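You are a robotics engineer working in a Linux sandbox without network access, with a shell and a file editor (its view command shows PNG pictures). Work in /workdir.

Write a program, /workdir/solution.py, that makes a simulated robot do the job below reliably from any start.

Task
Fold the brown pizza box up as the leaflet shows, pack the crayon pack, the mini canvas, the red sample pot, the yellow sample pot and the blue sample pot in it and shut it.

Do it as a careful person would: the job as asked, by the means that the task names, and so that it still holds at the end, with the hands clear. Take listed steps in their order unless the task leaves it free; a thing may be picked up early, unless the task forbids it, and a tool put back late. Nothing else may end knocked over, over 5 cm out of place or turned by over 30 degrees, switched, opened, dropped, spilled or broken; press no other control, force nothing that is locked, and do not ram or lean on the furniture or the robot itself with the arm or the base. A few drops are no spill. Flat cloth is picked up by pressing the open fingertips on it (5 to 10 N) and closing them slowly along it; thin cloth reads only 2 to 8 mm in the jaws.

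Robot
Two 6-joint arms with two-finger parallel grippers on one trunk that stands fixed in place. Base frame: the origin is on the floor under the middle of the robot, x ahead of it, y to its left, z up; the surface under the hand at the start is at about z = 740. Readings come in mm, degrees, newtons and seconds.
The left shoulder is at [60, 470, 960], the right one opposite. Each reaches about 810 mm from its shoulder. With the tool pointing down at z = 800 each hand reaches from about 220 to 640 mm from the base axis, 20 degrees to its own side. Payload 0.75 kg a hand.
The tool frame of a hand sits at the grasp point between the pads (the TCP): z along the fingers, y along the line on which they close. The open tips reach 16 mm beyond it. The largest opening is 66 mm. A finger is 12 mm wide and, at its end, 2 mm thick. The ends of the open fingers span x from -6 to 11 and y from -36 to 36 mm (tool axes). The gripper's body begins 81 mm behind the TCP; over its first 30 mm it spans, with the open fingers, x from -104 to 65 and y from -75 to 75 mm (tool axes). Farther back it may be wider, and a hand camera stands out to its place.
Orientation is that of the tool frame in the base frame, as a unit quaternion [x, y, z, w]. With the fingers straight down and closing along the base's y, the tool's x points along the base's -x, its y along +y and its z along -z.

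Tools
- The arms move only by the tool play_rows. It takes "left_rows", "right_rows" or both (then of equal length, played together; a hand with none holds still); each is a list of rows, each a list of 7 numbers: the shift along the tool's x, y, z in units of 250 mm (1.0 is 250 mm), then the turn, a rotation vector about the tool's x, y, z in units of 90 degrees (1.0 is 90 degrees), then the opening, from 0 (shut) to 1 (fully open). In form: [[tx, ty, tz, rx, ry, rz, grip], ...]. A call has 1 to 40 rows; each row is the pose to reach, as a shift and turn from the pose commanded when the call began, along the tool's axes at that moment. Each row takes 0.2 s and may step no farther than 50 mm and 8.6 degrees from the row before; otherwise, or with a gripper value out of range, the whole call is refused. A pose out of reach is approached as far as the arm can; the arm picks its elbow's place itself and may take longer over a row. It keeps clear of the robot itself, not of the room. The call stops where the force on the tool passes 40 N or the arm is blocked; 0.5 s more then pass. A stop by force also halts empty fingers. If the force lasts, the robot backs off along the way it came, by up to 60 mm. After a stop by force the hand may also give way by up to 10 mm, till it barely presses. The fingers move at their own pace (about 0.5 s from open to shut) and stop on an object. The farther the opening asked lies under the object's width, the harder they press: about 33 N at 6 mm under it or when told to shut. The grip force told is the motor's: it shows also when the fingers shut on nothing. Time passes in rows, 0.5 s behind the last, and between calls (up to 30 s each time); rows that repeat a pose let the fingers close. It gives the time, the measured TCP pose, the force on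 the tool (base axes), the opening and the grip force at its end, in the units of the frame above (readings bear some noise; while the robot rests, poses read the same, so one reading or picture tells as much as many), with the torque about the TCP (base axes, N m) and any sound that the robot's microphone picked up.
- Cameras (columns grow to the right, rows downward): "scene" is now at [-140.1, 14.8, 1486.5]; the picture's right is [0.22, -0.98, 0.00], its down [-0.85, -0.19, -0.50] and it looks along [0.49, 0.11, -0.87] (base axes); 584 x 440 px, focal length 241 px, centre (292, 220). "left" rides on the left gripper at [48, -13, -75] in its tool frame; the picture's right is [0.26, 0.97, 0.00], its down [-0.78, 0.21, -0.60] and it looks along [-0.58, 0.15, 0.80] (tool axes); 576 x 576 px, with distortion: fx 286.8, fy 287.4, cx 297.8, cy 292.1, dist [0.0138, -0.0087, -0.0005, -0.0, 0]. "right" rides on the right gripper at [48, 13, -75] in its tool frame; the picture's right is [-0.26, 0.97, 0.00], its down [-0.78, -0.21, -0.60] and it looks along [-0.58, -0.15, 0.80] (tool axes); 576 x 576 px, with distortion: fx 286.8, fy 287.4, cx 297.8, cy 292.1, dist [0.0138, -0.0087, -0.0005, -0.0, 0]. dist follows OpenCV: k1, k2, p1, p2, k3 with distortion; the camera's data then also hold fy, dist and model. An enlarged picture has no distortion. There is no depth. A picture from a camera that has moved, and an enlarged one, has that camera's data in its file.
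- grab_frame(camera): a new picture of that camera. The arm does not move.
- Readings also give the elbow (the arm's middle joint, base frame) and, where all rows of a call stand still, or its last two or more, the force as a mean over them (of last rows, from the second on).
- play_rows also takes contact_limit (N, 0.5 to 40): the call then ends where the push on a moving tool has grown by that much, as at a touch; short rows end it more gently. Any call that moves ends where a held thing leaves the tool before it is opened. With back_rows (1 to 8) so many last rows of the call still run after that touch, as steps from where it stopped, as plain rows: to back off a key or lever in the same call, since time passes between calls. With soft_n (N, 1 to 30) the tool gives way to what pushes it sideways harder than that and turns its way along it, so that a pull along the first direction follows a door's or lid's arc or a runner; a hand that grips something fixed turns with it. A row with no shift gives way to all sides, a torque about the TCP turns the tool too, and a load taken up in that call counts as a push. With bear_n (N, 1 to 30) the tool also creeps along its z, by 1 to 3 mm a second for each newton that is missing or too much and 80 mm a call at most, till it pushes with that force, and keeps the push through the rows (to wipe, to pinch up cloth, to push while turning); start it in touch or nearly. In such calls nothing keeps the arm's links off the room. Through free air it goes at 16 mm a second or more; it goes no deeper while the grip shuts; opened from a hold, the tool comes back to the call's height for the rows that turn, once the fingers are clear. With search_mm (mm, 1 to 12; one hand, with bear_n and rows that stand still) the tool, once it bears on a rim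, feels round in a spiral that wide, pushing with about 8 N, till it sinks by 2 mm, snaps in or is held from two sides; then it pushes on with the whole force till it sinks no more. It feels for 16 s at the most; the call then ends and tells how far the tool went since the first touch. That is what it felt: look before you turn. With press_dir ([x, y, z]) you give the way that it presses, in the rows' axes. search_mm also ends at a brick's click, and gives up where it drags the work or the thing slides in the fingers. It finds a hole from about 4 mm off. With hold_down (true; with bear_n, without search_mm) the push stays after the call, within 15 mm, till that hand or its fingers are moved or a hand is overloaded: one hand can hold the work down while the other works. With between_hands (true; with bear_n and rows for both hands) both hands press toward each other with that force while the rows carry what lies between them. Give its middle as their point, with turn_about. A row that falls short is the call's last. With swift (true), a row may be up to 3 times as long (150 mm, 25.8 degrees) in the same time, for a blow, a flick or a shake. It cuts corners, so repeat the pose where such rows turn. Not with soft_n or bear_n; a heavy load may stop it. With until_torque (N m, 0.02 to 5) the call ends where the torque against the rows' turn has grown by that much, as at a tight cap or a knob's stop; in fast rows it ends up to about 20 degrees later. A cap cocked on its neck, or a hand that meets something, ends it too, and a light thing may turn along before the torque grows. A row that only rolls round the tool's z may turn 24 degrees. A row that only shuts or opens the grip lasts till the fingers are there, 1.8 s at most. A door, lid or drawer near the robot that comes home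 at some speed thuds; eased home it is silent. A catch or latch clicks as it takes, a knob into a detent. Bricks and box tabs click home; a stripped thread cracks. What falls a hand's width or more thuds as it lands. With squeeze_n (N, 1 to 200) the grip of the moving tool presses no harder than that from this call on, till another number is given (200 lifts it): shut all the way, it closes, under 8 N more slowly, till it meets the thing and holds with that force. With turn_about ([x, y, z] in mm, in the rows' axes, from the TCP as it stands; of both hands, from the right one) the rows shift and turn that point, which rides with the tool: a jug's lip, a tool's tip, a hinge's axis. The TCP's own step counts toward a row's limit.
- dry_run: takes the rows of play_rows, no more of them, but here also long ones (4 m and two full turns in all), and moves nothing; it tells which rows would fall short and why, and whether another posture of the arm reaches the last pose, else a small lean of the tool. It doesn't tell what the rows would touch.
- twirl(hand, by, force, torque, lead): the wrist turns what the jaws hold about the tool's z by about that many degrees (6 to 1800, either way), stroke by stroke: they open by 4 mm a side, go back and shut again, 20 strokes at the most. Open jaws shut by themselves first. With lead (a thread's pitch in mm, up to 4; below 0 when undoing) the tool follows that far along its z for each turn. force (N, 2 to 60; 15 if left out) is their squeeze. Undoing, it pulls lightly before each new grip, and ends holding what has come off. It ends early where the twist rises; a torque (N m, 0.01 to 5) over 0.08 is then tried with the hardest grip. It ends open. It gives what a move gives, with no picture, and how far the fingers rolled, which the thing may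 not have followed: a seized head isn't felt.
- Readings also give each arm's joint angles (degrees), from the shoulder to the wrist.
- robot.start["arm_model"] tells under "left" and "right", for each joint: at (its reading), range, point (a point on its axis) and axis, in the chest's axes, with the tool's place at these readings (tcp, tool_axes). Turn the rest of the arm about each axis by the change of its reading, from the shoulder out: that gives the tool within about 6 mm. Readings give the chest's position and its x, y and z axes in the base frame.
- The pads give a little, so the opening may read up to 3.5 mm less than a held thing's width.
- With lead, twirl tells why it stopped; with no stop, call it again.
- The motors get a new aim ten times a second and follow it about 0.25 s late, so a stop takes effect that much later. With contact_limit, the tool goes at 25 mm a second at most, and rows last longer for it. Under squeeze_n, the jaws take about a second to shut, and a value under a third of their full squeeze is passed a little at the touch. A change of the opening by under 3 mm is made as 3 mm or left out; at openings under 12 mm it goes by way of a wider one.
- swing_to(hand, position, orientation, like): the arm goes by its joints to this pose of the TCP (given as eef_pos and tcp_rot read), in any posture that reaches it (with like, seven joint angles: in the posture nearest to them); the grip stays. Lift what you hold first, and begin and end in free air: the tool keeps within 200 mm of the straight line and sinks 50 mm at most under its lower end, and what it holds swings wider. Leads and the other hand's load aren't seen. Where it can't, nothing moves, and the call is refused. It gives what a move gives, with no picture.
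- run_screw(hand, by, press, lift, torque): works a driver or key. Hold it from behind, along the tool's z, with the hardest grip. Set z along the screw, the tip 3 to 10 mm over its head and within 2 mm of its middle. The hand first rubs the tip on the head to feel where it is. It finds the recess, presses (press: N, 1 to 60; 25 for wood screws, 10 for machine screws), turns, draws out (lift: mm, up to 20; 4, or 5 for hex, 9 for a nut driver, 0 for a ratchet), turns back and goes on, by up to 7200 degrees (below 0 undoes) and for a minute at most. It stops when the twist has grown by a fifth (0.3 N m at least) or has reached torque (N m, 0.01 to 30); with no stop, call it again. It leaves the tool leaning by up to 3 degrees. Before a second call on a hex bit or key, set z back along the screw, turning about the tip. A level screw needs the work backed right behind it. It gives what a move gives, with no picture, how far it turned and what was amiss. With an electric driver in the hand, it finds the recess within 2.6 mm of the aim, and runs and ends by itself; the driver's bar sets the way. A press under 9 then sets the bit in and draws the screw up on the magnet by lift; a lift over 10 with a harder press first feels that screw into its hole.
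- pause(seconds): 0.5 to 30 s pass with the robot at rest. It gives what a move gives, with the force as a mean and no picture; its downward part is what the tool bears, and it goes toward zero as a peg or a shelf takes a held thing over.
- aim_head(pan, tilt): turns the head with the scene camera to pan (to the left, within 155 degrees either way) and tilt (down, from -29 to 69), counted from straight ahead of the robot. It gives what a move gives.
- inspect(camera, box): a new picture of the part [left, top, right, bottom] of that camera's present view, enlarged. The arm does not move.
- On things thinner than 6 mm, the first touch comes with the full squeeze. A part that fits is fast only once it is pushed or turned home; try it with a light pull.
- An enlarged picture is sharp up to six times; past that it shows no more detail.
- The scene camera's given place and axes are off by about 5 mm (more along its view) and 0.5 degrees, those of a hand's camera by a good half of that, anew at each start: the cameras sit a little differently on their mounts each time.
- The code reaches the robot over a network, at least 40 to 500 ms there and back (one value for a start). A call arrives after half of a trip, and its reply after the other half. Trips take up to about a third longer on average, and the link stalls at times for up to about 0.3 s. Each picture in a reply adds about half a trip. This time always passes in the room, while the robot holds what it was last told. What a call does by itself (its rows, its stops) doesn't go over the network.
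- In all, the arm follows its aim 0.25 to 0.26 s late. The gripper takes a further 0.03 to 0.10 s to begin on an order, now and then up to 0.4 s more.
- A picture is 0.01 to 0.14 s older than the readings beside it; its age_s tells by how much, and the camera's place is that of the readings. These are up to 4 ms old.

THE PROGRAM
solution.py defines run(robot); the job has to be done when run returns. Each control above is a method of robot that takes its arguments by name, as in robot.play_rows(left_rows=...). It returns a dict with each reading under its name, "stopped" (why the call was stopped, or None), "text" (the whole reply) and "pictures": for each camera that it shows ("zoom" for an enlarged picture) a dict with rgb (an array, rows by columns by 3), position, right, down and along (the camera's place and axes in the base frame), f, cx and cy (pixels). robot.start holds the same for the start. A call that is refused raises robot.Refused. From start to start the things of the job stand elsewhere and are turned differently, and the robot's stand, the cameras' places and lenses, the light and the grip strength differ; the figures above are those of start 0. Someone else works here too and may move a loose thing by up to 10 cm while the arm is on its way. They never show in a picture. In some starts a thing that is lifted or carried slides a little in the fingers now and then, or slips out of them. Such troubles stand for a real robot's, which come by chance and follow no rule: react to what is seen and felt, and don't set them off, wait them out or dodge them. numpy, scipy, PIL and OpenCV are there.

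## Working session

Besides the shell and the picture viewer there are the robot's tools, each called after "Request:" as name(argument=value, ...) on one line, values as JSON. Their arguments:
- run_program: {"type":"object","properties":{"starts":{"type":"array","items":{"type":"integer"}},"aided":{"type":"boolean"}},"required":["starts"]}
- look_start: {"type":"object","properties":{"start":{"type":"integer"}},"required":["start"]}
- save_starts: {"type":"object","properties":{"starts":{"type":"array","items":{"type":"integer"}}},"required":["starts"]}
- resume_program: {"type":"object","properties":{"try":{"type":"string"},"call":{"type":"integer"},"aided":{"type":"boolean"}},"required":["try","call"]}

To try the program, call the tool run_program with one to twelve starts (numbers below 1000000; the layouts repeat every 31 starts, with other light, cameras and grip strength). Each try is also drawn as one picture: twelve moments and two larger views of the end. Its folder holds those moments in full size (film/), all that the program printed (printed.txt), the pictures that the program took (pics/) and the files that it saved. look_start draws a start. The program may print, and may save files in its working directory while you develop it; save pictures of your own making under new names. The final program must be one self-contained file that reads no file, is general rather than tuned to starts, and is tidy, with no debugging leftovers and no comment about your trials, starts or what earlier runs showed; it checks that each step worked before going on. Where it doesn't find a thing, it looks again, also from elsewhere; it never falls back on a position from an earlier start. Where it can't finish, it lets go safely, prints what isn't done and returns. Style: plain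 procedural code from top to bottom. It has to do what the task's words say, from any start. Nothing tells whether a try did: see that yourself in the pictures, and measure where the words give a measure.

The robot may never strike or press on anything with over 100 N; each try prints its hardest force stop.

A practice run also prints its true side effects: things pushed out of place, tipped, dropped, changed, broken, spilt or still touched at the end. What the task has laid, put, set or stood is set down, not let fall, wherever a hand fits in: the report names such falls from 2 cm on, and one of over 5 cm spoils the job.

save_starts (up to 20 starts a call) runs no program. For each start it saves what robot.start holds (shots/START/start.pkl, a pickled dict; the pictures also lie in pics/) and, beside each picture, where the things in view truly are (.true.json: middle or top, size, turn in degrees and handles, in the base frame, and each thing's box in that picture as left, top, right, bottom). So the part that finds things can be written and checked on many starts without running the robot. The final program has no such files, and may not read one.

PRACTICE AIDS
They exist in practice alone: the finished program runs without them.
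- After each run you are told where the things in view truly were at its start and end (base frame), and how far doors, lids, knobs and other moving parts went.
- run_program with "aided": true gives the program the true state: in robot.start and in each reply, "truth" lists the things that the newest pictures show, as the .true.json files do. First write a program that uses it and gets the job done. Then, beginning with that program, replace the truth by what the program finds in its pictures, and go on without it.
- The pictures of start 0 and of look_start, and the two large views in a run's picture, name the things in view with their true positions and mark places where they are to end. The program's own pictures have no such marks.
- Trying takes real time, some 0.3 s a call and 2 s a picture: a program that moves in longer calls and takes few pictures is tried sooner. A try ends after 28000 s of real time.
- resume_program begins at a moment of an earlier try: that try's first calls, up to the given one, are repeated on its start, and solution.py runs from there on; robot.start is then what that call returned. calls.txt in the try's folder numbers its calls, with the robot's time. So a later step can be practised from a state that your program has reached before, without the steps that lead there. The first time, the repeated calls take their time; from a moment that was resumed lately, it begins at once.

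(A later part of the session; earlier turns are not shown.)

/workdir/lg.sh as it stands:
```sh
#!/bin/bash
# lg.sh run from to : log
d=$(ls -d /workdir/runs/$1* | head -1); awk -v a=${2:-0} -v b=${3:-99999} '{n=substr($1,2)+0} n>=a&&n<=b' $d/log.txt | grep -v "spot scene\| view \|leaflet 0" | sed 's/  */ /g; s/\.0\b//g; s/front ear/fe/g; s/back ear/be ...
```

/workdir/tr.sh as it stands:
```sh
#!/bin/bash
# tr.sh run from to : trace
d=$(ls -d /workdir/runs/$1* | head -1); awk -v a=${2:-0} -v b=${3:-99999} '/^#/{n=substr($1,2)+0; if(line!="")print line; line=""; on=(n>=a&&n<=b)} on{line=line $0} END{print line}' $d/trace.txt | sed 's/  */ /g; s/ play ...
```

```bash
cd /workdir; ./lg.sh 075_start1 44 100;  ./tr.sh 075_start1 46 62; cat /tmp/a.txt | uniq | grep -v "^Not\|^GAVE" | cut -c1-250 | sed 's/cpu.*min//' | tr '\n' ';'
```

```text
#44 106s plan far side [381.5 63 -7.5] (far wing [380 -60 -8] 11) least 7
#44 106s STEP far side
#46 121s see [381.4 63 -7.5] 0.92 [1.4 4 0.5]
#47 126s pin r err [1.8 0.3 2.6] tipz 1.64 F [4 3.4 27.5] g 0
#48 126s see [382.2 64.1 -7.5] 0.93 [2.2 4.1 0.5]
#52 135s feel far side [-2 1.4] [0.2 1.3] [0.8 1.5]
#57 143s feel far side [-4.3 1.8] [2.5 1.3] [3.2 1.5]
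#66 161s see [377.8 64.4 -6] 0.92 [1.8 4.4 1] {far side=(0 0)}
#67 161s plan far side [377.8 64.4 -6] (far wing [375 -55 -4] 13) least 2
#67 161s STEP far side
#68 161s see [377.5 64.3 -6] 0.91 [1.5 4.3 1]
#72 174s feel far side [-2.3 1.4] [-0.9 1.4] [-0.6 1.4]
#79 184s feel far side [-1.4 1.4] [1.9 1.5] [3.2 1.1] [4.5 1.2] [5.7 1.3]
#88 201s see [372.4 65.4 -3.3] 0.93 [3.4 4.4 0.7] {far side=(0 0)}
#89 201s plan far side [372.4 65.4 -3.3] (near side [390 55 -4] 13) (far wing [375 -55 -4] 13) least 13
#89 201s STEP far side
#90 201s see [371.3 65.3 -3.4] 0.92 [2.3 4.3 0.6]
#95 216s feel far side [-1.9 1.5] [-0.7 1.4] [0.7 1.3] [1.5 1.3]
#100 224s feel far side [-1.8 1] [2.8 1.3] [3.3 1.4]
#47 pin {y=60} r tip [4.5 -75.7 1.6] err [1.8 0.6 2.6] F [3.5 3.9 27.5] g 0
#49 travel l tip [114.7 29.7 79.9] err [1.9 -3.1 7.5] F [-3.3 2.3 -0.2] g 66
#50 lift_by_edge l tip [111.4 31.9 3.8] err [-1.5 -0.9 2.4] F [-2.1 1 0.6] g 66
#51 lift_by_edge {x=379} l tip [109.2 32.5 3.9] err [-2.2 0.5 0.1] F [3.8 2.5 2] g 66
#52 lift_by_edge l tip [108.6 33.4 4] err [-0.6 1 0.1] F [8.6 1 2.7] g 66
#53 lift_by_edge {x=377 yaw=-7} l tip [98.3 26.8 17.5] err [-8.3 -6.6 -0.7] F [-7.2 3.5 0.8] g 66
#54 fold l tip [114.7 33.6 16.6] err [-0.7 0.7 0.2] F [4.4 -2.1 0.1] g 66
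#55 lift_by_edge l tip [113.6 33.6 4.1] err [0.8 0.8 2.7] F [-6.7 4.6 0.5] g 66
#56 lift_by_edge l tip [106.9 29.9 3.9] err [-6.7 -3.7 -0.2] F [-2.3 3.7 2.9] g 66
#57 lift_by_edge l tip [106.2 29.7 4] err [-0.7 -0.1 0.1] F [6.8 -0.3 6.6] g 66
#58 lift_by_edge {x=376} l tip [83.5 27.3 34.7] err [-7.6 -2.5 -5.7] F [3 -1.3 0.4] g 66
#59 fold l tip [19.2 34.8 15.8] err [-2.6 2 -3.5] F [-2.9 1.4 0.4] g 66
#60 steer l tip [20.4 33.9 16.6] err [-1.4 1.1 -2.7] F [1.6 -1 0] g 66
#61 steer l tip [21.3 33.8 16.7] err [-0.5 1 -2.6] F [-1.4 0.5 -1.2] g 66
#62 steer l tip [21.2 32.7 17.5] err [-0.6 -0.1 -1.8] F [0.2 0.6 -1.3] g 66

HITCH front things stay in the way of the box;0  32.9 drags 1 takes 63 {};1  15.3 drags 1 takes 5 {};HITCH far wing things stay in the way of the box;2  36.6 drags 1 takes 63 {};3  18.3 drags 2 takes 8 {};4  15.2 drags 1 takes 5 {};HITCH far wing there is no clear way for the left hand;5  9.8 drags 1 takes 1 {};6  19.3 drags 4 takes 8 {};HITCH far wing things stay in the way of the box;7  34.0 drags 1 takes 62 {};8  16.6 drags 2 takes 7 {};9  17.7 drags 2 takes 8 {};10  16.8 drags 2 takes 6 {};HITCH far front ear things stay in the way of the box;11  5.0 drags 1 takes 2 {};12  18.5 drags 3 takes 8 {};HITCH far wing things stay in the way of the box;13  35.1 drags 2 takes 62 {};14  16.7 drags 1 takes 7 {};15  17.1 drags 2 takes 7 {};16  17.7 drags 3 takes 6 {};17  16.6 drags 2 takes 6 {};18  17.6 drags 2 takes 8 {};19  16.5 drags 2 takes 6 {};20  16.7 drags 2 takes 6 {};21  17.0 drags 2 takes 7 {};HITCH far front ear things stay in the way of the box;22  32.0 drags 1 takes 62 {};
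```

```bash
cd /workdir; ls; wc -l src/*; cat build.sh; cat src/a_base.py src/b_move.py
```

```text
build.sh
dev
last.sh
lg.sh
mk.sh
old
pics
runs
sheet.py
shots
solution.py
src
start0
stats.py
sub.py
tr.sh
  156 src/a_base.py
  144 src/b_move.py
  408 src/c_see.py
  106 src/d_things.py
   57 src/dbg.py
  139 src/e_clear.py
  165 src/f_look.py
  375 src/g_fold.py
  231 src/h_carry.py
  220 src/i_plan.py
   79 src/j_main.py
 2080 total
#!/bin/bash
# build.sh [main] : development build with logging
cd /workdir; ./mk.sh src/a_base.py src/b_move.py src/c_see.py src/d_things.py src/e_clear.py src/f_look.py src/g_fold.py src/h_carry.py src/i_plan.py src/j_main.py src/dbg.py "$@"
"""Fold the pizza box up as its leaflet shows, pack the five things in it and shut it.

Lengths are in mm, angles in degrees, forces in N. In the box's frame u runs across the box, away from the
robot, v runs from the front wall to the lid, and z counts from the table.
"""
import functools
import re

import cv2
import numpy as np
from numpy.linalg import norm
from scipy.spatial import ConvexHull, cKDTree
from scipy.spatial.transform import Rotation

HANDS = ('left', 'right')
SIDE = {'left': -1, 'right': 1}
TABLE = 740.0
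U, V, UP = np.eye(3)
DOWN = np.diag([-1., 1., -1.])
S = {}


class Hitch(Exception):
    """A try at a step went wrong; the step may be tried again."""


class GiveUp(Exception):
    """The job cannot be finished."""


# ---------------------------------------------------------------- geometry

def vec(*a):
    return np.array(a, float)


def sin(a):
    return np.sin(np.radians(a))


def cos(a):
    return np.cos(np.radians(a))


def unit(v):
    v = np.asarray(v, float)
    return v / norm(v)


def turn(rotvec):
    """Rotation matrix of a rotation vector given in degrees."""
    return cv2.Rodrigues(np.radians(np.asarray(rotvec, float)))[0]


def turn_of(R):
    return np.degrees(Rotation.from_matrix(R).as_rotvec())


def rx(a):
    c, s = cos(a), sin(a)
    return np.array([[1, 0, 0], [0, c, -s], [0, s, c]])


def ry(a):
    c, s = cos(a), sin(a)
    return np.array([[c, 0, s], [0, 1, 0], [-s, 0, c]])


def rz(a):
    c, s = cos(a), sin(a)
    return np.array([[c, -s, 0], [s, c, 0], [0, 0, 1]])


def heading(v):
    return np.degrees(np.arctan2(v[1], v[0]))


def wrap(a):
    return (a + 180) % 360 - 180


def frame(z, y):
    """Tool axes with the fingers along z, closing as nearly as possible along y."""
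    z = unit(z)
    x = unit(np.cross(y, z))
    return np.c_[x, np.cross(z, x), z]


# ---------------------------------------------------------------- arm model

LIMITS = np.array([[-175, 175], [-104, 70], [2, 178], [-175, 175], [-105, 126], [-175, 175]], float)
FLANGE = np.array([[0, 0, 1], [0, 1, 0], [-1, 0, 0.]])
STIFFNESS = vec(2.6, 3.5, 5.5, 1.3, 2.4, 1.0)
UPPER_ARM, FOREARM, HAND = vec(60, 0, 300), 300., 200.


def shoulder(hand):
    return vec(60, -470 * SIDE[hand], 960)


def chain(hand, q):
    """A point and the axis of each joint, and the TCP's place and axes."""
    s, sh = SIDE[hand], shoulder(hand)
    R1 = rz(s * q[0])
    R2 = R1 @ ry(q[1])
    R3 = R2 @ ry(q[2] - 90)
    R4 = R3 @ rx(s * q[3])
    R5 = R4 @ ry(q[4])
    R6 = R5 @ rx(s * q[5])
    elbow = sh + R2 @ UPPER_ARM
    wrist = elbow + R3[:, 0] * FOREARM
    axes = np.array([s * UP, R1[:, 1], R1[:, 1], s * R3[:, 0], R4[:, 1], s * R5[:, 0]])
    return np.array([sh, sh, elbow, wrist, wrist, wrist]), axes, wrist + HAND * R6[:, 0], R6 @ FLANGE


def forward(hand, q):
    return chain(hand, q)[2:]


def inverse(hand, p, R, flip=False):
    """Joint angles (elbow up) for a TCP pose, or None beyond the arm's length."""
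    s = SIDE[hand]
    d = p - HAND * R[:, 2] - shoulder(hand)
    r, a = np.hypot(d[0], d[1]), norm(UPPER_ARM)
    far = np.hypot(r, d[2])
    c = (a * a + far * far - FOREARM ** 2) / (2 * a * far)
    if abs(c) > 1:
        return None
    rise = np.arctan2(d[2], r) + np.arccos(c)
    q1 = np.degrees(np.arctan2(UPPER_ARM[2], UPPER_ARM[0]) - rise)
    pitch = -np.degrees(np.arctan2(d[2] - a * np.sin(rise), r - a * np.cos(rise)))
    M = (rz(heading(d)) @ ry(pitch)).T @ R @ FLANGE.T
    f = -1 if flip else 1
    return vec(s * heading(d), q1, pitch - q1 + 90,
               s * np.degrees(np.arctan2(f * M[1, 0], -f * M[2, 0])),
               f * np.degrees(np.arccos(np.clip(M[0, 0], -1, 1))),
               s * np.degrees(np.arctan2(f * M[0, 1], f * M[0, 2])))


def joint_room(q):
    return -99. if q is None else min((q - LIMITS[:, 0]).min(), (LIMITS[:, 1] - q).min())


def reach_left(hand, p, R, push=0.):
    """How much farther the wrist could be from the shoulder at this pose, while the hand presses down with a push."""
    wrist = p - HAND * R[:, 2] - shoulder(hand)
    return (norm(UPPER_ARM) + FOREARM) * cos(max(11.4, 10.5 + 0.16 * push - wrist[2] / 10)) - norm(wrist)


def friction_band(hand, q):
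    """Middle and half width of the lead that the command needs over each joint to move it."""
    points, axes, p, R = chain(hand, q)
    lever = -np.cross(p - 120 * R[:, 2] - points, UP)
    lever = (lever * axes).sum(1) / 300
    middle = vec(0, -0.13 - 0.90 * lever[1], -0.2 * lever[2], -2.4 * lever[3], -0.07 - 1.2 * lever[4], 0)
    return middle, vec(0.18, 0.62 + 0.34 * abs(lever[1]), 0.42, 0.2, 0.27, 0.2)


# ---------------------------------------------------------------- motion

def call(name, **args):
    reply = getattr(S['robot'], name)(**args)
    if 'left_eef_pos' in reply:
        S['now'] = reply
    S['heard'] += str(reply.get('heard') or '')
    hook(name, reply)
    return reply


def read_pose(hand):
    now = S['now']
    return np.array(now[hand + '_eef_pos'], float), Rotation.from_quat(now[hand + '_tcp_rot']).as_matrix()


def read_joints(hand):
    told = np.delete(np.array(S['now'][hand + '_joint angles'], float), 2)
    finer = inverse(hand, *read_pose(hand), told[4] < 0)
    return finer if finer is not None and abs(finer - told).max() < 0.5 else told


def joints(hand):
    """The joint angles as they are believed truly to be."""
    return read_joints(hand) + S['offset'][hand]


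def pose(hand):
    return forward(hand, joints(hand))


def aim(hand):
    return forward(hand, S['aim'][hand])


def opening(hand):
    return S['now'][hand + '_grip_width']


def begin(robot):
    S.update(robot=robot, now=robot.start, heard='', things={}, leaflet=None, load=None, pinned={},
             offset={h: np.zeros(6) for h in HANDS}, mount={c: np.zeros(6) for c in HANDS + ('scene',)})
    S.update(aim={h: joints(h) for h in HANDS}, lean={h: np.zeros(6) for h in HANDS},
             push={h: np.zeros(3) for h in HANDS}, command={h: read_pose(h) for h in HANDS},
             grip={h: min(66., opening(h)) for h in HANDS})


def command_for(hand, q, lean, push):
    """The pose to command so that the joints stand at q while the fingertips exert the push."""
    middle, half = friction_band(hand, q)
    points, axes, p, R = chain(hand, q)
    torque = (np.cross(p + 16 * R[:, 2] - points, push) * axes).sum(1) / 1000
    return forward(hand, q - S['offset'][hand] + middle + half * lean + torque / STIFFNESS)


def trace(hand, way, step=15.):
    """Joint angles, openings and pushes along straight lines through (place, axes, opening, push) points."""
    q, grip, push = S['aim'][hand], S['grip'][hand], S['push'][hand]
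    p0, R0 = forward(hand, q)
    track = []
    for point in way:
        p, R, g, f = [old if new is None else new
                      for old, new in zip((p0, R0, grip, np.zeros(3)), tuple(point) + (None,) * 3)]
        swing = turn_of(R0.T @ R)
        n = max(1, int(np.ceil(max(norm(p - p0) / step, norm(swing) / min(5.5, step / 2.5), norm(f - push) / 6) - 1e-6)))
        for t in np.arange(1, n + 1) / n:
            new = inverse(hand, p0 + t * (p - p0), R0 @ turn(t * swing), q[4] < 0)
            if joint_room(new) < 0 or abs(new - q).max() > 40:
                raise Hitch('the %s arm cannot follow its way' % hand)
            q = new
            track.append((q, grip + t * (g - grip), push + t * (f - push)))
        p0, R0, grip, push = p, R, g, f
    return track


def commands(hand, track, length, rest):
    """Poses to command along a joint track: each joint is led by its friction, and the fingers, being quicker, follow a row later."""
    q, lean = S['aim'][hand], S['lean'][hand]
    track = track + [track[-1]] * (length - len(track) + (2 if rest else 0))
    grips = [S['grip'][hand]] + [grip for _, grip, _ in track]
    result = []
    for i, ((new, _, push), grip) in enumerate(zip(track, grips)):
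        lean = np.clip(lean + (new - q) / 0.12, -1, 1) * (i < length + 1)
        q = new
        result.append(command_for(hand, q, lean, push) + (grip, q, lean, push))
    return result


def rows_to(hand, poses):
    p0, R0 = S['command'][hand]
    return [np.r_[R0.T @ (p - p0) / 250, turn_of(R0.T @ R) / 90, np.clip(g / 66, 0, 1)].tolist() for p, R, g, *_ in poses]


def settle(hand):
    """Command the hand's aim as an absolute pose."""
    q = S['aim'][hand]
    place, axes = command_for(hand, q, S['lean'][hand], S['push'][hand])
    try:
        call('swing_to', hand=hand, position=place.tolist(), orientation=Rotation.from_matrix(axes).as_quat().tolist(),
             like=np.insert(q - S['offset'][hand], 2, 0).tolist())
        S['command'][hand] = place, axes
    except S['robot'].Refused as refusal:
        log('  REFUSED', str(refusal)[:200])
        stay(hand)
        S['command'][hand] = read_pose(hand)


def stay(hand):
    S['aim'][hand], S['lean'][hand], S['push'][hand] = joints(hand), np.zeros(6), np.zeros(3)


def play(tracks, rest=True, **options):
    """Play joint tracks, one for each hand named."""
    length = max(len(t) for t in tracks.values())
    todo = {h: commands(h, t, length, rest) for h, t in tracks.items()}
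    while any(todo.values()):
        count = min(40, *map(len, todo.values()))
        try:
            reply = call('play_rows', **{h + '_rows': rows_to(h, todo[h][:count]) for h in todo}, **options)
        except S['robot'].Refused as refusal:
            for h in todo:
                settle(h)
            raise Hitch(str(refusal))
        why = reply['stopped'] or ('out of reach' if 'out of reach' in reply['text'] else '')
        row = re.search(r'row (\d+)', why)
        done = min(count, max(1, int(row.group(1)))) if row else count
        for h in todo:
            p, R, S['grip'][h], S['aim'][h], S['lean'][h], S['push'][h] = todo[h][done - 1]
            S['command'][h] = p, R
            todo[h] = todo[h][done:]
        if why:
            harmless = 'held thing' in why and S['load'] is None
            for h in HANDS:
                if h in todo and not harmless:
                    stay(h)
                settle(h)
            if not harmless:
                raise Hitch(why)


def move(hand, *way, step=15., **options):
    play({hand: trace(hand, way, step)}, **options)
```

```bash
cd /workdir; cat src/g_fold.py
```

```text
# ---------------------------------------------------------------- fingertips on the card

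PINS = {  # hand, place on the card, heading and angle of the fingers' lean, force
    'base from the front': ('right', (0, -75), 64, 30, 26),
    'base from the back': ('left', (0, 52), -90, 25, 20),
    'front of the base': ('left', (0, -60), -90, 30, 25),
    'lid': ('right', (0, 168), 76, 30, 24)}


def tip(point, R, side=0, gap=0., push=(0, 0, 0)):
    """The way point that puts a fingertip (side -1 or 1; 0 for midway) at a point, all given in the box's frame."""
    Q = rz(S['box']['yaw'])
    return at_box(point) - Q @ R @ vec(3, side * gap / 2, 16), Q @ R, gap, Q @ vec(*push)


def tip_now(hand, side):
    p, R = pose(hand)
    return in_box(p + R @ vec(3, side * opening(hand) / 2, 16))


def leaning(toward, angle):
    """The turn that makes upright fingers point that much toward a level direction."""
    return turn(np.cross(UP, toward) * -angle)


def raised(point, height):
    return (point[0] + height * UP,) + tuple(point[1:3])


def angle_of(name):
    return S['box'].get(name, 0.)


def check_unmoved():
    if observe() > 12:
        raise Hitch('the box has been moved')


def pin_way(name):
    """The way down to a pin, with the lean turned aside where the wrist would otherwise come straight."""
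    hand, at, toward, tilt, force = PINS[name]
    for aside in (0, 14, 28, 42):
        way = rz(toward + aside * SIDE[hand]) @ U
        R = leaning(way, tilt) @ frame(-UP, way * SIDE[hand])
        points = [tip((*at, z), R, push=-f * UP) for z, f in ((70, 0), (12, 0), (-1, 0), (-1, force))]
        if all(q is None or q[4] > 10 for q in (inverse(hand, *point[:2]) for point in points)):
            break
    return points


def pin(name):
    """Hold the card down on the table with one hand's shut fingers."""
    hand = PINS[name][0]
    if S['pinned'].get(hand) != name:
        park(HANDS[hand == 'left'])
        lift_off(hand)
        travel(hand, *pin_way(name)[0])
        check_unmoved()
        move(hand, *pin_way(name)[1:], step=8, squeeze_n=200)
        S['pinned'][hand] = name
        st(hand, 'pin')
    check_unmoved()


def steer(hand, point, most=10.):
    """Go to a point against a load, learning the push that it takes."""
    p, R, gap, push = point
    for _ in range(3):
        move(hand, (p, R, gap, push), step=6)
        at, axes = pose(hand)
        miss = p + 16 * R[:, 2] - at - 16 * axes[:, 2]
        if norm(miss) < 2:
            return
        push = push + 0.6 * miss
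        push *= min(1, most / norm(push))


def lead_along(hand, way):
    """Aim where the hand is, with the joints' friction taken up for a motion this way."""
    S['aim'][hand] = joints(hand)
    p, R = aim(hand)
    ahead = inverse(hand, p + way, R)
    if ahead is not None:
        S['lean'][hand] = np.clip((ahead - S['aim'][hand]) / 0.02, -1, 1)


# ---------------------------------------------------------------- sides, wings and flap

FOLDS = {  # pin, point on the crease, inward direction, panel's length, side of the inner finger, skew, overbend, angle to keep
    'far side': ('base from the front', (91, 30), -U, 51.3, 1, 20, 152, 78),
    'near side': ('base from the front', (-91, 30), U, 51.3, -1, 10, 152, 78),
    'far wing': ('lid', (87.5, 265), -U, 44, 1, 15, 162, 86),
    'near wing': ('lid', (-87.5, 265), U, 44, -1, 3, 162, 86),
    'flap': ('lid', (0, 328.8), -V, 44.2, -1, 0, 105, 45)}


def fold_tip(name, x, z, lean=0., down=0.):
    """The outer fingertip x inward of a panel's crease and z over the table."""
    _, at, inward, _, side, skew, _, _ = FOLDS[name]
    R = leaning(inward, lean) @ leaning(-V, skew) @ frame(-UP, side * inward)
    return tip(vec(*at, z) + x * inward, R, -side, 66, -down * UP)


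def lift_by_edge(name, angles):
    """Feel along the table for a panel's edge, press on that and lift it. Gives how far off its place the edge was."""
    _, at, inward, length, side, _, _, _ = FOLDS[name]
    Q = rz(S['box']['yaw'])
    move('left', *[fold_tip(name, -length - 3.5, z, 6, down) for z, down in ((12, 0), (4, 0), (-1, 3))], step=10)
    felt = [tip_now('left', -side)]
    for _ in range(4):
        lead_along('left', Q @ inward)
        move('left', pose('left') + (66, Q @ (10 * inward - 4.5 * UP)), step=3)
        felt.append(tip_now('left', -side))
        if (felt[-1] - felt[-2]) @ inward < 1.2 and felt[-1][2] < felt[0][2] + 0.5:
            break
    log('feel', name, *[vec((f - vec(*at, 0)) @ inward + length, f[2]).round(1) for f in felt])
    lead_along('left', Q @ inward)
    R = Q.T @ pose('left')[1]
    way = [tip(felt[-1], R, -side, 66, 9 * inward - 2 * UP)]
    for a in angles:
        push = 9 * (cos(a) * inward - sin(a) * UP) * np.interp(a, [16, 45], [1, 0.6]) + 1.5 * UP
        way.append(tip(felt[-1] + length * ((1 - cos(a)) * inward + sin(a) * UP), R, -side, 66, push))
    move('left', *way, step=4)
    return np.clip((felt[-1] - vec(*at, 0)) @ inward + length, -4, 4), np.clip(felt[0][2], -3, 3)


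def fold(name):
    """Raise a panel and bend it over so far that it springs back to where it should stand."""
    holder, _, _, length, _, _, top, least = FOLDS[name]
    pin(holder)
    travel('left', *fold_tip(name, -length - 3.5, 70, 6))
    dx, dz, r = 0, 0, length - (14 if top < 155 else 10)
    if angle_of(name) < 8:
        lift_by_edge(name, (2, 8, 16))
        move('left', fold_tip(name, -length - 6, 14, 6))
    if angle_of(name) < 30:
        dx, dz = lift_by_edge(name, (2, 8, 16, 30, 45))
    else:
        move('left', fold_tip(name, -length - 3.5, 10, 6), fold_tip(name, -30, 22), step=10)
        top = min(top + 6, 166)
    way = [fold_tip(name, dx - r * cos(a), dz + r * sin(a) + 1, 0, 3 * (a > 120)) for a in (60, 90, *np.linspace(min(115, top), top, 3))]
    move('left', *way, step=7)
    steer('left', way[-1])
    call('pause', seconds=2)
    move('left', *[fold_tip(name, dx + x, z) for x, z in ((min(0.6, -cos(top)) * r, 0.85 * r), (-25, r + 2), (-30, 110))], step=10)
    observe(name, hand='left')
    return angle_of(name) >= least


# ---------------------------------------------------------------- ears

EARS = {'%s %s ear' % (END[end], wall): (end, side) for wall, side in (('back', 1), ('front', -1)) for end in (FAR, NEAR)}
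EAR_PIN = {1: 'base from the front', -1: 'base from the back'}


def ear_way(name, start=-27, depth=22):
    """One fingertip sweeps the ear round till it stands across the box; the other then bends it on into the box."""
    end, wall = EARS[name]
    side = -end * wall
    R = leaning(-wall * V, 22) @ frame(-UP, wall * U)
    marks = [(-1, start, -45, 66, 75), (-1, start, -45, 66, 13), (-1, 0, -47, 66, 13), (-1, 18, -43, 60, 13), (-1, 32, -29, 50, 13),
             (-1, 36, -10, 40, 13), (-1, 27, 3, 40, 13), (-1, 27, 3, 14, 13), (1, 39, -10, 14, 13), (1, 39, -10, 56, 13),
             (1, 40, 12, 47, 13), (1, 32, 30, 36, 13),
             (1, depth, 40, depth + 1.5, 13), (1, 32, 30, 40, 13), (1, 42, 12, 50, 13), (1, 42, -12, 55, 13), (1, 42, -12, 55, 105)]
    return [tip((end * (91 - x), wall * (92.2 - y), z), R, finger * side, gap) for finger, x, y, gap, z in marks]


def fold_ear(name):
    hand = 'left' if EARS[name][1] == 1 else 'right'
    pin(EAR_PIN[EARS[name][1]])
    way = ear_way(name, -27 if angle_of(name) < 15 else -14, 22 if angle_of(name) < 50 else 17)
    travel(hand, *way[0])
    for point, step in zip(way[1:13], (12, 8, 8, 8, 8, 6, 4, 6, 3, 6, 6, 6)):
        move(hand, point, step=step)
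    call('pause', seconds=3)
    move(hand, *way[13:], step=12)
    observe(name, PANELS[name][0], hand=hand)
    return angle_of(name) >= 75


# ---------------------------------------------------------------- the front wall

def tongue_way():
    """A fingertip presses on the near edge of the front wall's tongue and lifts it."""
    def at(a, out, up, push=(0, 0, 0)):
        R = leaning(V, -0.2 * a) @ leaning(U, np.interp(a, [12, 40], [6, 18])) @ frame(-UP, -U)
        return tip((-86 - out, -94.6 - 88 * cos(a), 88 * sin(a) + up), R, 1, 66, push)
    return ([at(0, 6, 70), at(0, 6, 6), at(0, 6, -1, -5 * UP), at(0, 0, 0, 2 * U - 3 * UP), at(0, 0, 0, 8 * U - 2 * UP), at(0, 0, 0, 8 * U)]
            + [at(a, 0, 0, 8 * U + 1.5 * (cos(a) * UP + sin(a) * V)) for a in (1, 14, 24, 33, 40, 48)] + [at(48, 14, 0), at(48, 14, 50)])


def front_tip(finger, x, z, gap, tilt, push=(0, 0)):
    """The inner (1) or outer (-1) fingertip x inward of the front wall's crease."""
    return tip((0, x - 94.6, z), leaning(V, tilt) @ frame(-UP, V), finger, gap, (0, *push))


def wall_way():
    marks = ((-116, 90, 40), (-114, 6, 40), (-97, 14, 40), (-85, 38, 40), (-62, 55, 40), (-35, 52, 30), (-2, 40, 15), (-40, 45, 15), (-70, 120, 15))
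    return [front_tip(-1, x, z, 66, tilt) for x, z, tilt in marks]


def roll_way(begun=False):
    """The outer finger backs the front wall while the inner one draws the tongue over and down inside it."""
    if begun:
        marks = [(-30, 125, 50, 35), (-30, 64, 50, 35), (10, 66, 50, 35)]
    else:
        marks = [(-95, 125, 40, 40), (-90, 60, 40, 40), (-60, 78, 40, 40), (-30, 94, 40, 40), (-5, 99, 40, 40), (10, 96, 40, 40, (2, -1)),
                 (18, 88, 40, 40, (2, -3)), (21, 77, 40, 40, (1, -3)), (21, 66, 38, 40, (0, -5)), (21, 58, 35, 40, (0, -5)), (21, 53, 33, 40, (0, -5))]
    marks += [(36, 54, 50, 35, (0, -3)), (44, 40, 54, 25, (0, -3)), (40, 25, 47, 15, (0, -3)), (32, 14, 37, 6, (0, -3)), (25, 7, 29, 0, (0, -3)),
              (16, 7, 18, 0, (0, -1)), (9, 8, 10, 0), (5.5, 8, 3, 0), (5.5, 7, 6, 0, (0, -15)), (15, 14, 25, 0), (15, 100, 25, 0)]
    return [front_tip(1, *mark) for mark in marks]


def ridge_way():
    return [tip((0, -91.6, z), frame(-UP, -U), push=-force * UP) for z, force in ((100, 0), (57, 0), (53.5, 5), (53.5, 18), (58, 0), (120, 0))]


def lift_tongue():
    pin('front of the base')
    way = tongue_way()
    travel('right', *way[0])
    move('right', way[1], step=15)
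    move('right', way[2], step=6)
    move('right', *way[3:6], step=3)
    st('right', 'edge')
    for point in way[6:12]:
        move('right', point, step=4, rest=False)
    move('right', *way[12:])
    observe('front')
    return angle_of('front') > 5


def raise_front():
    pin('base from the back')
    way = wall_way()
    travel('right', *way[0])
    for point in way[1:7]:
        move('right', point, step=10)
    call('pause', seconds=2)
    move('right', *way[7:])
    observe('front')
    if angle_of('front') < 5:
        lift_tongue()
    return angle_of('front') > 35


def roll_front():
    """Roll the tongue over the front ears and press its tabs home."""
    pin('base from the back')
    S['heard'] = ''
    way = roll_way(angle_of('top') + angle_of('inner') > 50)
    travel('right', *way[0])
    for point in way[1:]:
        move('right', point, step=6 if point is not way[-1] else 15, squeeze_n=200)
    S['box'].update(front=90., top=88., inner=92.)
    observe('front', hand='right')
    if angle_of('front') < 80:
        S['box'].update(top=55., inner=40.)
        observe('front', 'inner', 'top', hand='right')
        return False
    S['box'].update({name: 90. for name in ('front', 'top', 'inner', 'near side', 'far side', 'near front ear', 'far front ear')})
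    for _ in range(2):
        way = ridge_way()
        travel('right', *way[0])
        move('right', *way[1:4], step=8)
        move('right', *way[4:])
        if 'click' in S['heard']:
            return True
    return False


# ---------------------------------------------------------------- back wall and lid

BACK_CREASE = vec(0, 94.6, 0)


def front_grip_way():
    R = frame(-UP, V)
    return [tip((0, -92.2, z), R, 0, gap, -force * UP) for z, gap, force in ((90, 30, 0), (30, 30, 0), (30, 0, 0), (30, 0, 10))]


def wing_grip(angle, gap, back=0.):
    """The fingers about the near wing, with the back wall and the lid swung up by an angle."""
    swing, R = turn(U * angle), leaning(-V, 28) @ frame(-UP, -U)
    return tip(BACK_CREASE + swing @ (vec(-87.5, 170, 15) - back * R[:, 2]), swing @ R, 0, gap)


def behind(x, z):
    """The left hand's shut fingers, coming from behind the box, x ahead of the back wall's crease."""
    return tip(BACK_CREASE + vec(0, -x, z), leaning(-V, 48) @ frame(-UP, -U))


def under_lid(angle):
    return behind(-205 * cos(angle) - 5 * sin(angle), 205 * sin(angle) - 5 * cos(angle))


def on_lid(angle, along):
    return behind(along * sin(angle) - 3 * cos(angle), 53 + along * cos(angle) + 3 * sin(angle))


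def backstop_way():
    return [tip((0, v, z), leaning(V, 45) @ frame(-UP, U), 0, 66) for v, z in ((-140, 90), (-115, 35), (-100, 35))]


def cage(slope, along, under, forward_push=0., down=0.):
    """One fingertip lies on the lid, which is open by the slope; the other is along it and under it, at the flap."""
    ahead, below = vec(0, -cos(slope), sin(slope)), vec(0, -sin(slope), -cos(slope))
    upper, lower = 147 * ahead - below, along * ahead + under * below
    R = frame(np.cross(upper - lower, U), upper - lower)
    return tip(BACK_CREASE + 53 * UP + lower, R, -1, min(66, norm(upper - lower)), (0, forward_push, -down))


def tuck_way():
    return [cage(*mark) for mark in ((22, 192, 27), (21, 177, 28, 2), (16, 177, 28, 2), (12, 178, 27, 2, 1), (8, 179, 20, 1, 2),
                                     (7, 200, 15, 0, 2), (3, 208, 2, 0, 2), (-1.5, 210, -6, 0, 4))]


def raise_back():
    """Stand the back wall up with the lid on it; it then sinks back halfway."""
    park('left')
    lift_off('right')
    travel('right', *front_grip_way()[0])
    check_unmoved()
    for point in front_grip_way()[1:]:
        move('right', point, squeeze_n=200)
    observe()
    if angle_of('back') < 15:
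        travel('left', *wing_grip(0, 50, 80))
        move('left', wing_grip(0, 50))
        move('left', wing_grip(0, 0), squeeze_n=200)
        move('left', *[wing_grip(a, 0) for a in range(10, 71, 10)])
        call('pause', seconds=1)
        move('left', *[wing_grip(a, 0) for a in (60, 50, 40, 30, 24)])
        move('left', wing_grip(24, 50))
        move('left', wing_grip(24, 50, 70))
        observe('back')
    if angle_of('back') > 9:
        travel('left', *behind(-300, 170))
        move('left', behind(-300, 20), behind(-205, 20), *[under_lid(a) for a in (20, 30, 50, 70, 86)])
        call('pause', seconds=1)
        move('left', *[under_lid(a) for a in (70, 55, 38, 24)], behind(-300, 60), behind(-310, 170), step=12)
    park('right')
    observe('back', 'lid')
    return angle_of('back') > 25


def shut_lid():
    """The left hand brings the lid down against the right; the right takes it over and tucks the flap in."""
    park('left')
    lift_off('right')
    observe('back', 'lid')
    travel('right', *backstop_way()[0])
    move('right', *backstop_way()[1:])
    travel('left', *behind(-300, 170))
    move('left', behind(-300, 50), under_lid(18), *[under_lid(a) for a in (30, 45, 55, 70, 86)], on_lid(15, 150))
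    for angle, along in ((30, 140), (40, 125), (50, 110), (60, 95), (67, 85)):
        move('left', on_lid(angle, along), step=8)
    S['box'].update(back=90., lid=65.)
    move('right', *backstop_way()[1::-1], raised(backstop_way()[0], 60))
    observe('lid', 'flap')
    travel('right', *raised(cage(23, 214, 27), 60))
    move('right', raised(cage(23, 214, 27), 30), cage(23, 208, 27), step=8)
    move('left', behind(40, 110), behind(-20, 80), behind(-15, 38), behind(-2, 38), step=10)
    observe('lid')
    for point in tuck_way():
        move('right', point, step=5)
        st('right', 'tuck')
    move('right', raised(pose('right'), 15), step=5)
    move('right', raised(pose('right'), 80))
    move('left', behind(-30, 38), behind(-50, 120))
    S['box'].update(back=90., lid=90., flap=88.)
    observe('lid', hand='right')
    return angle_of('lid') > 86
```

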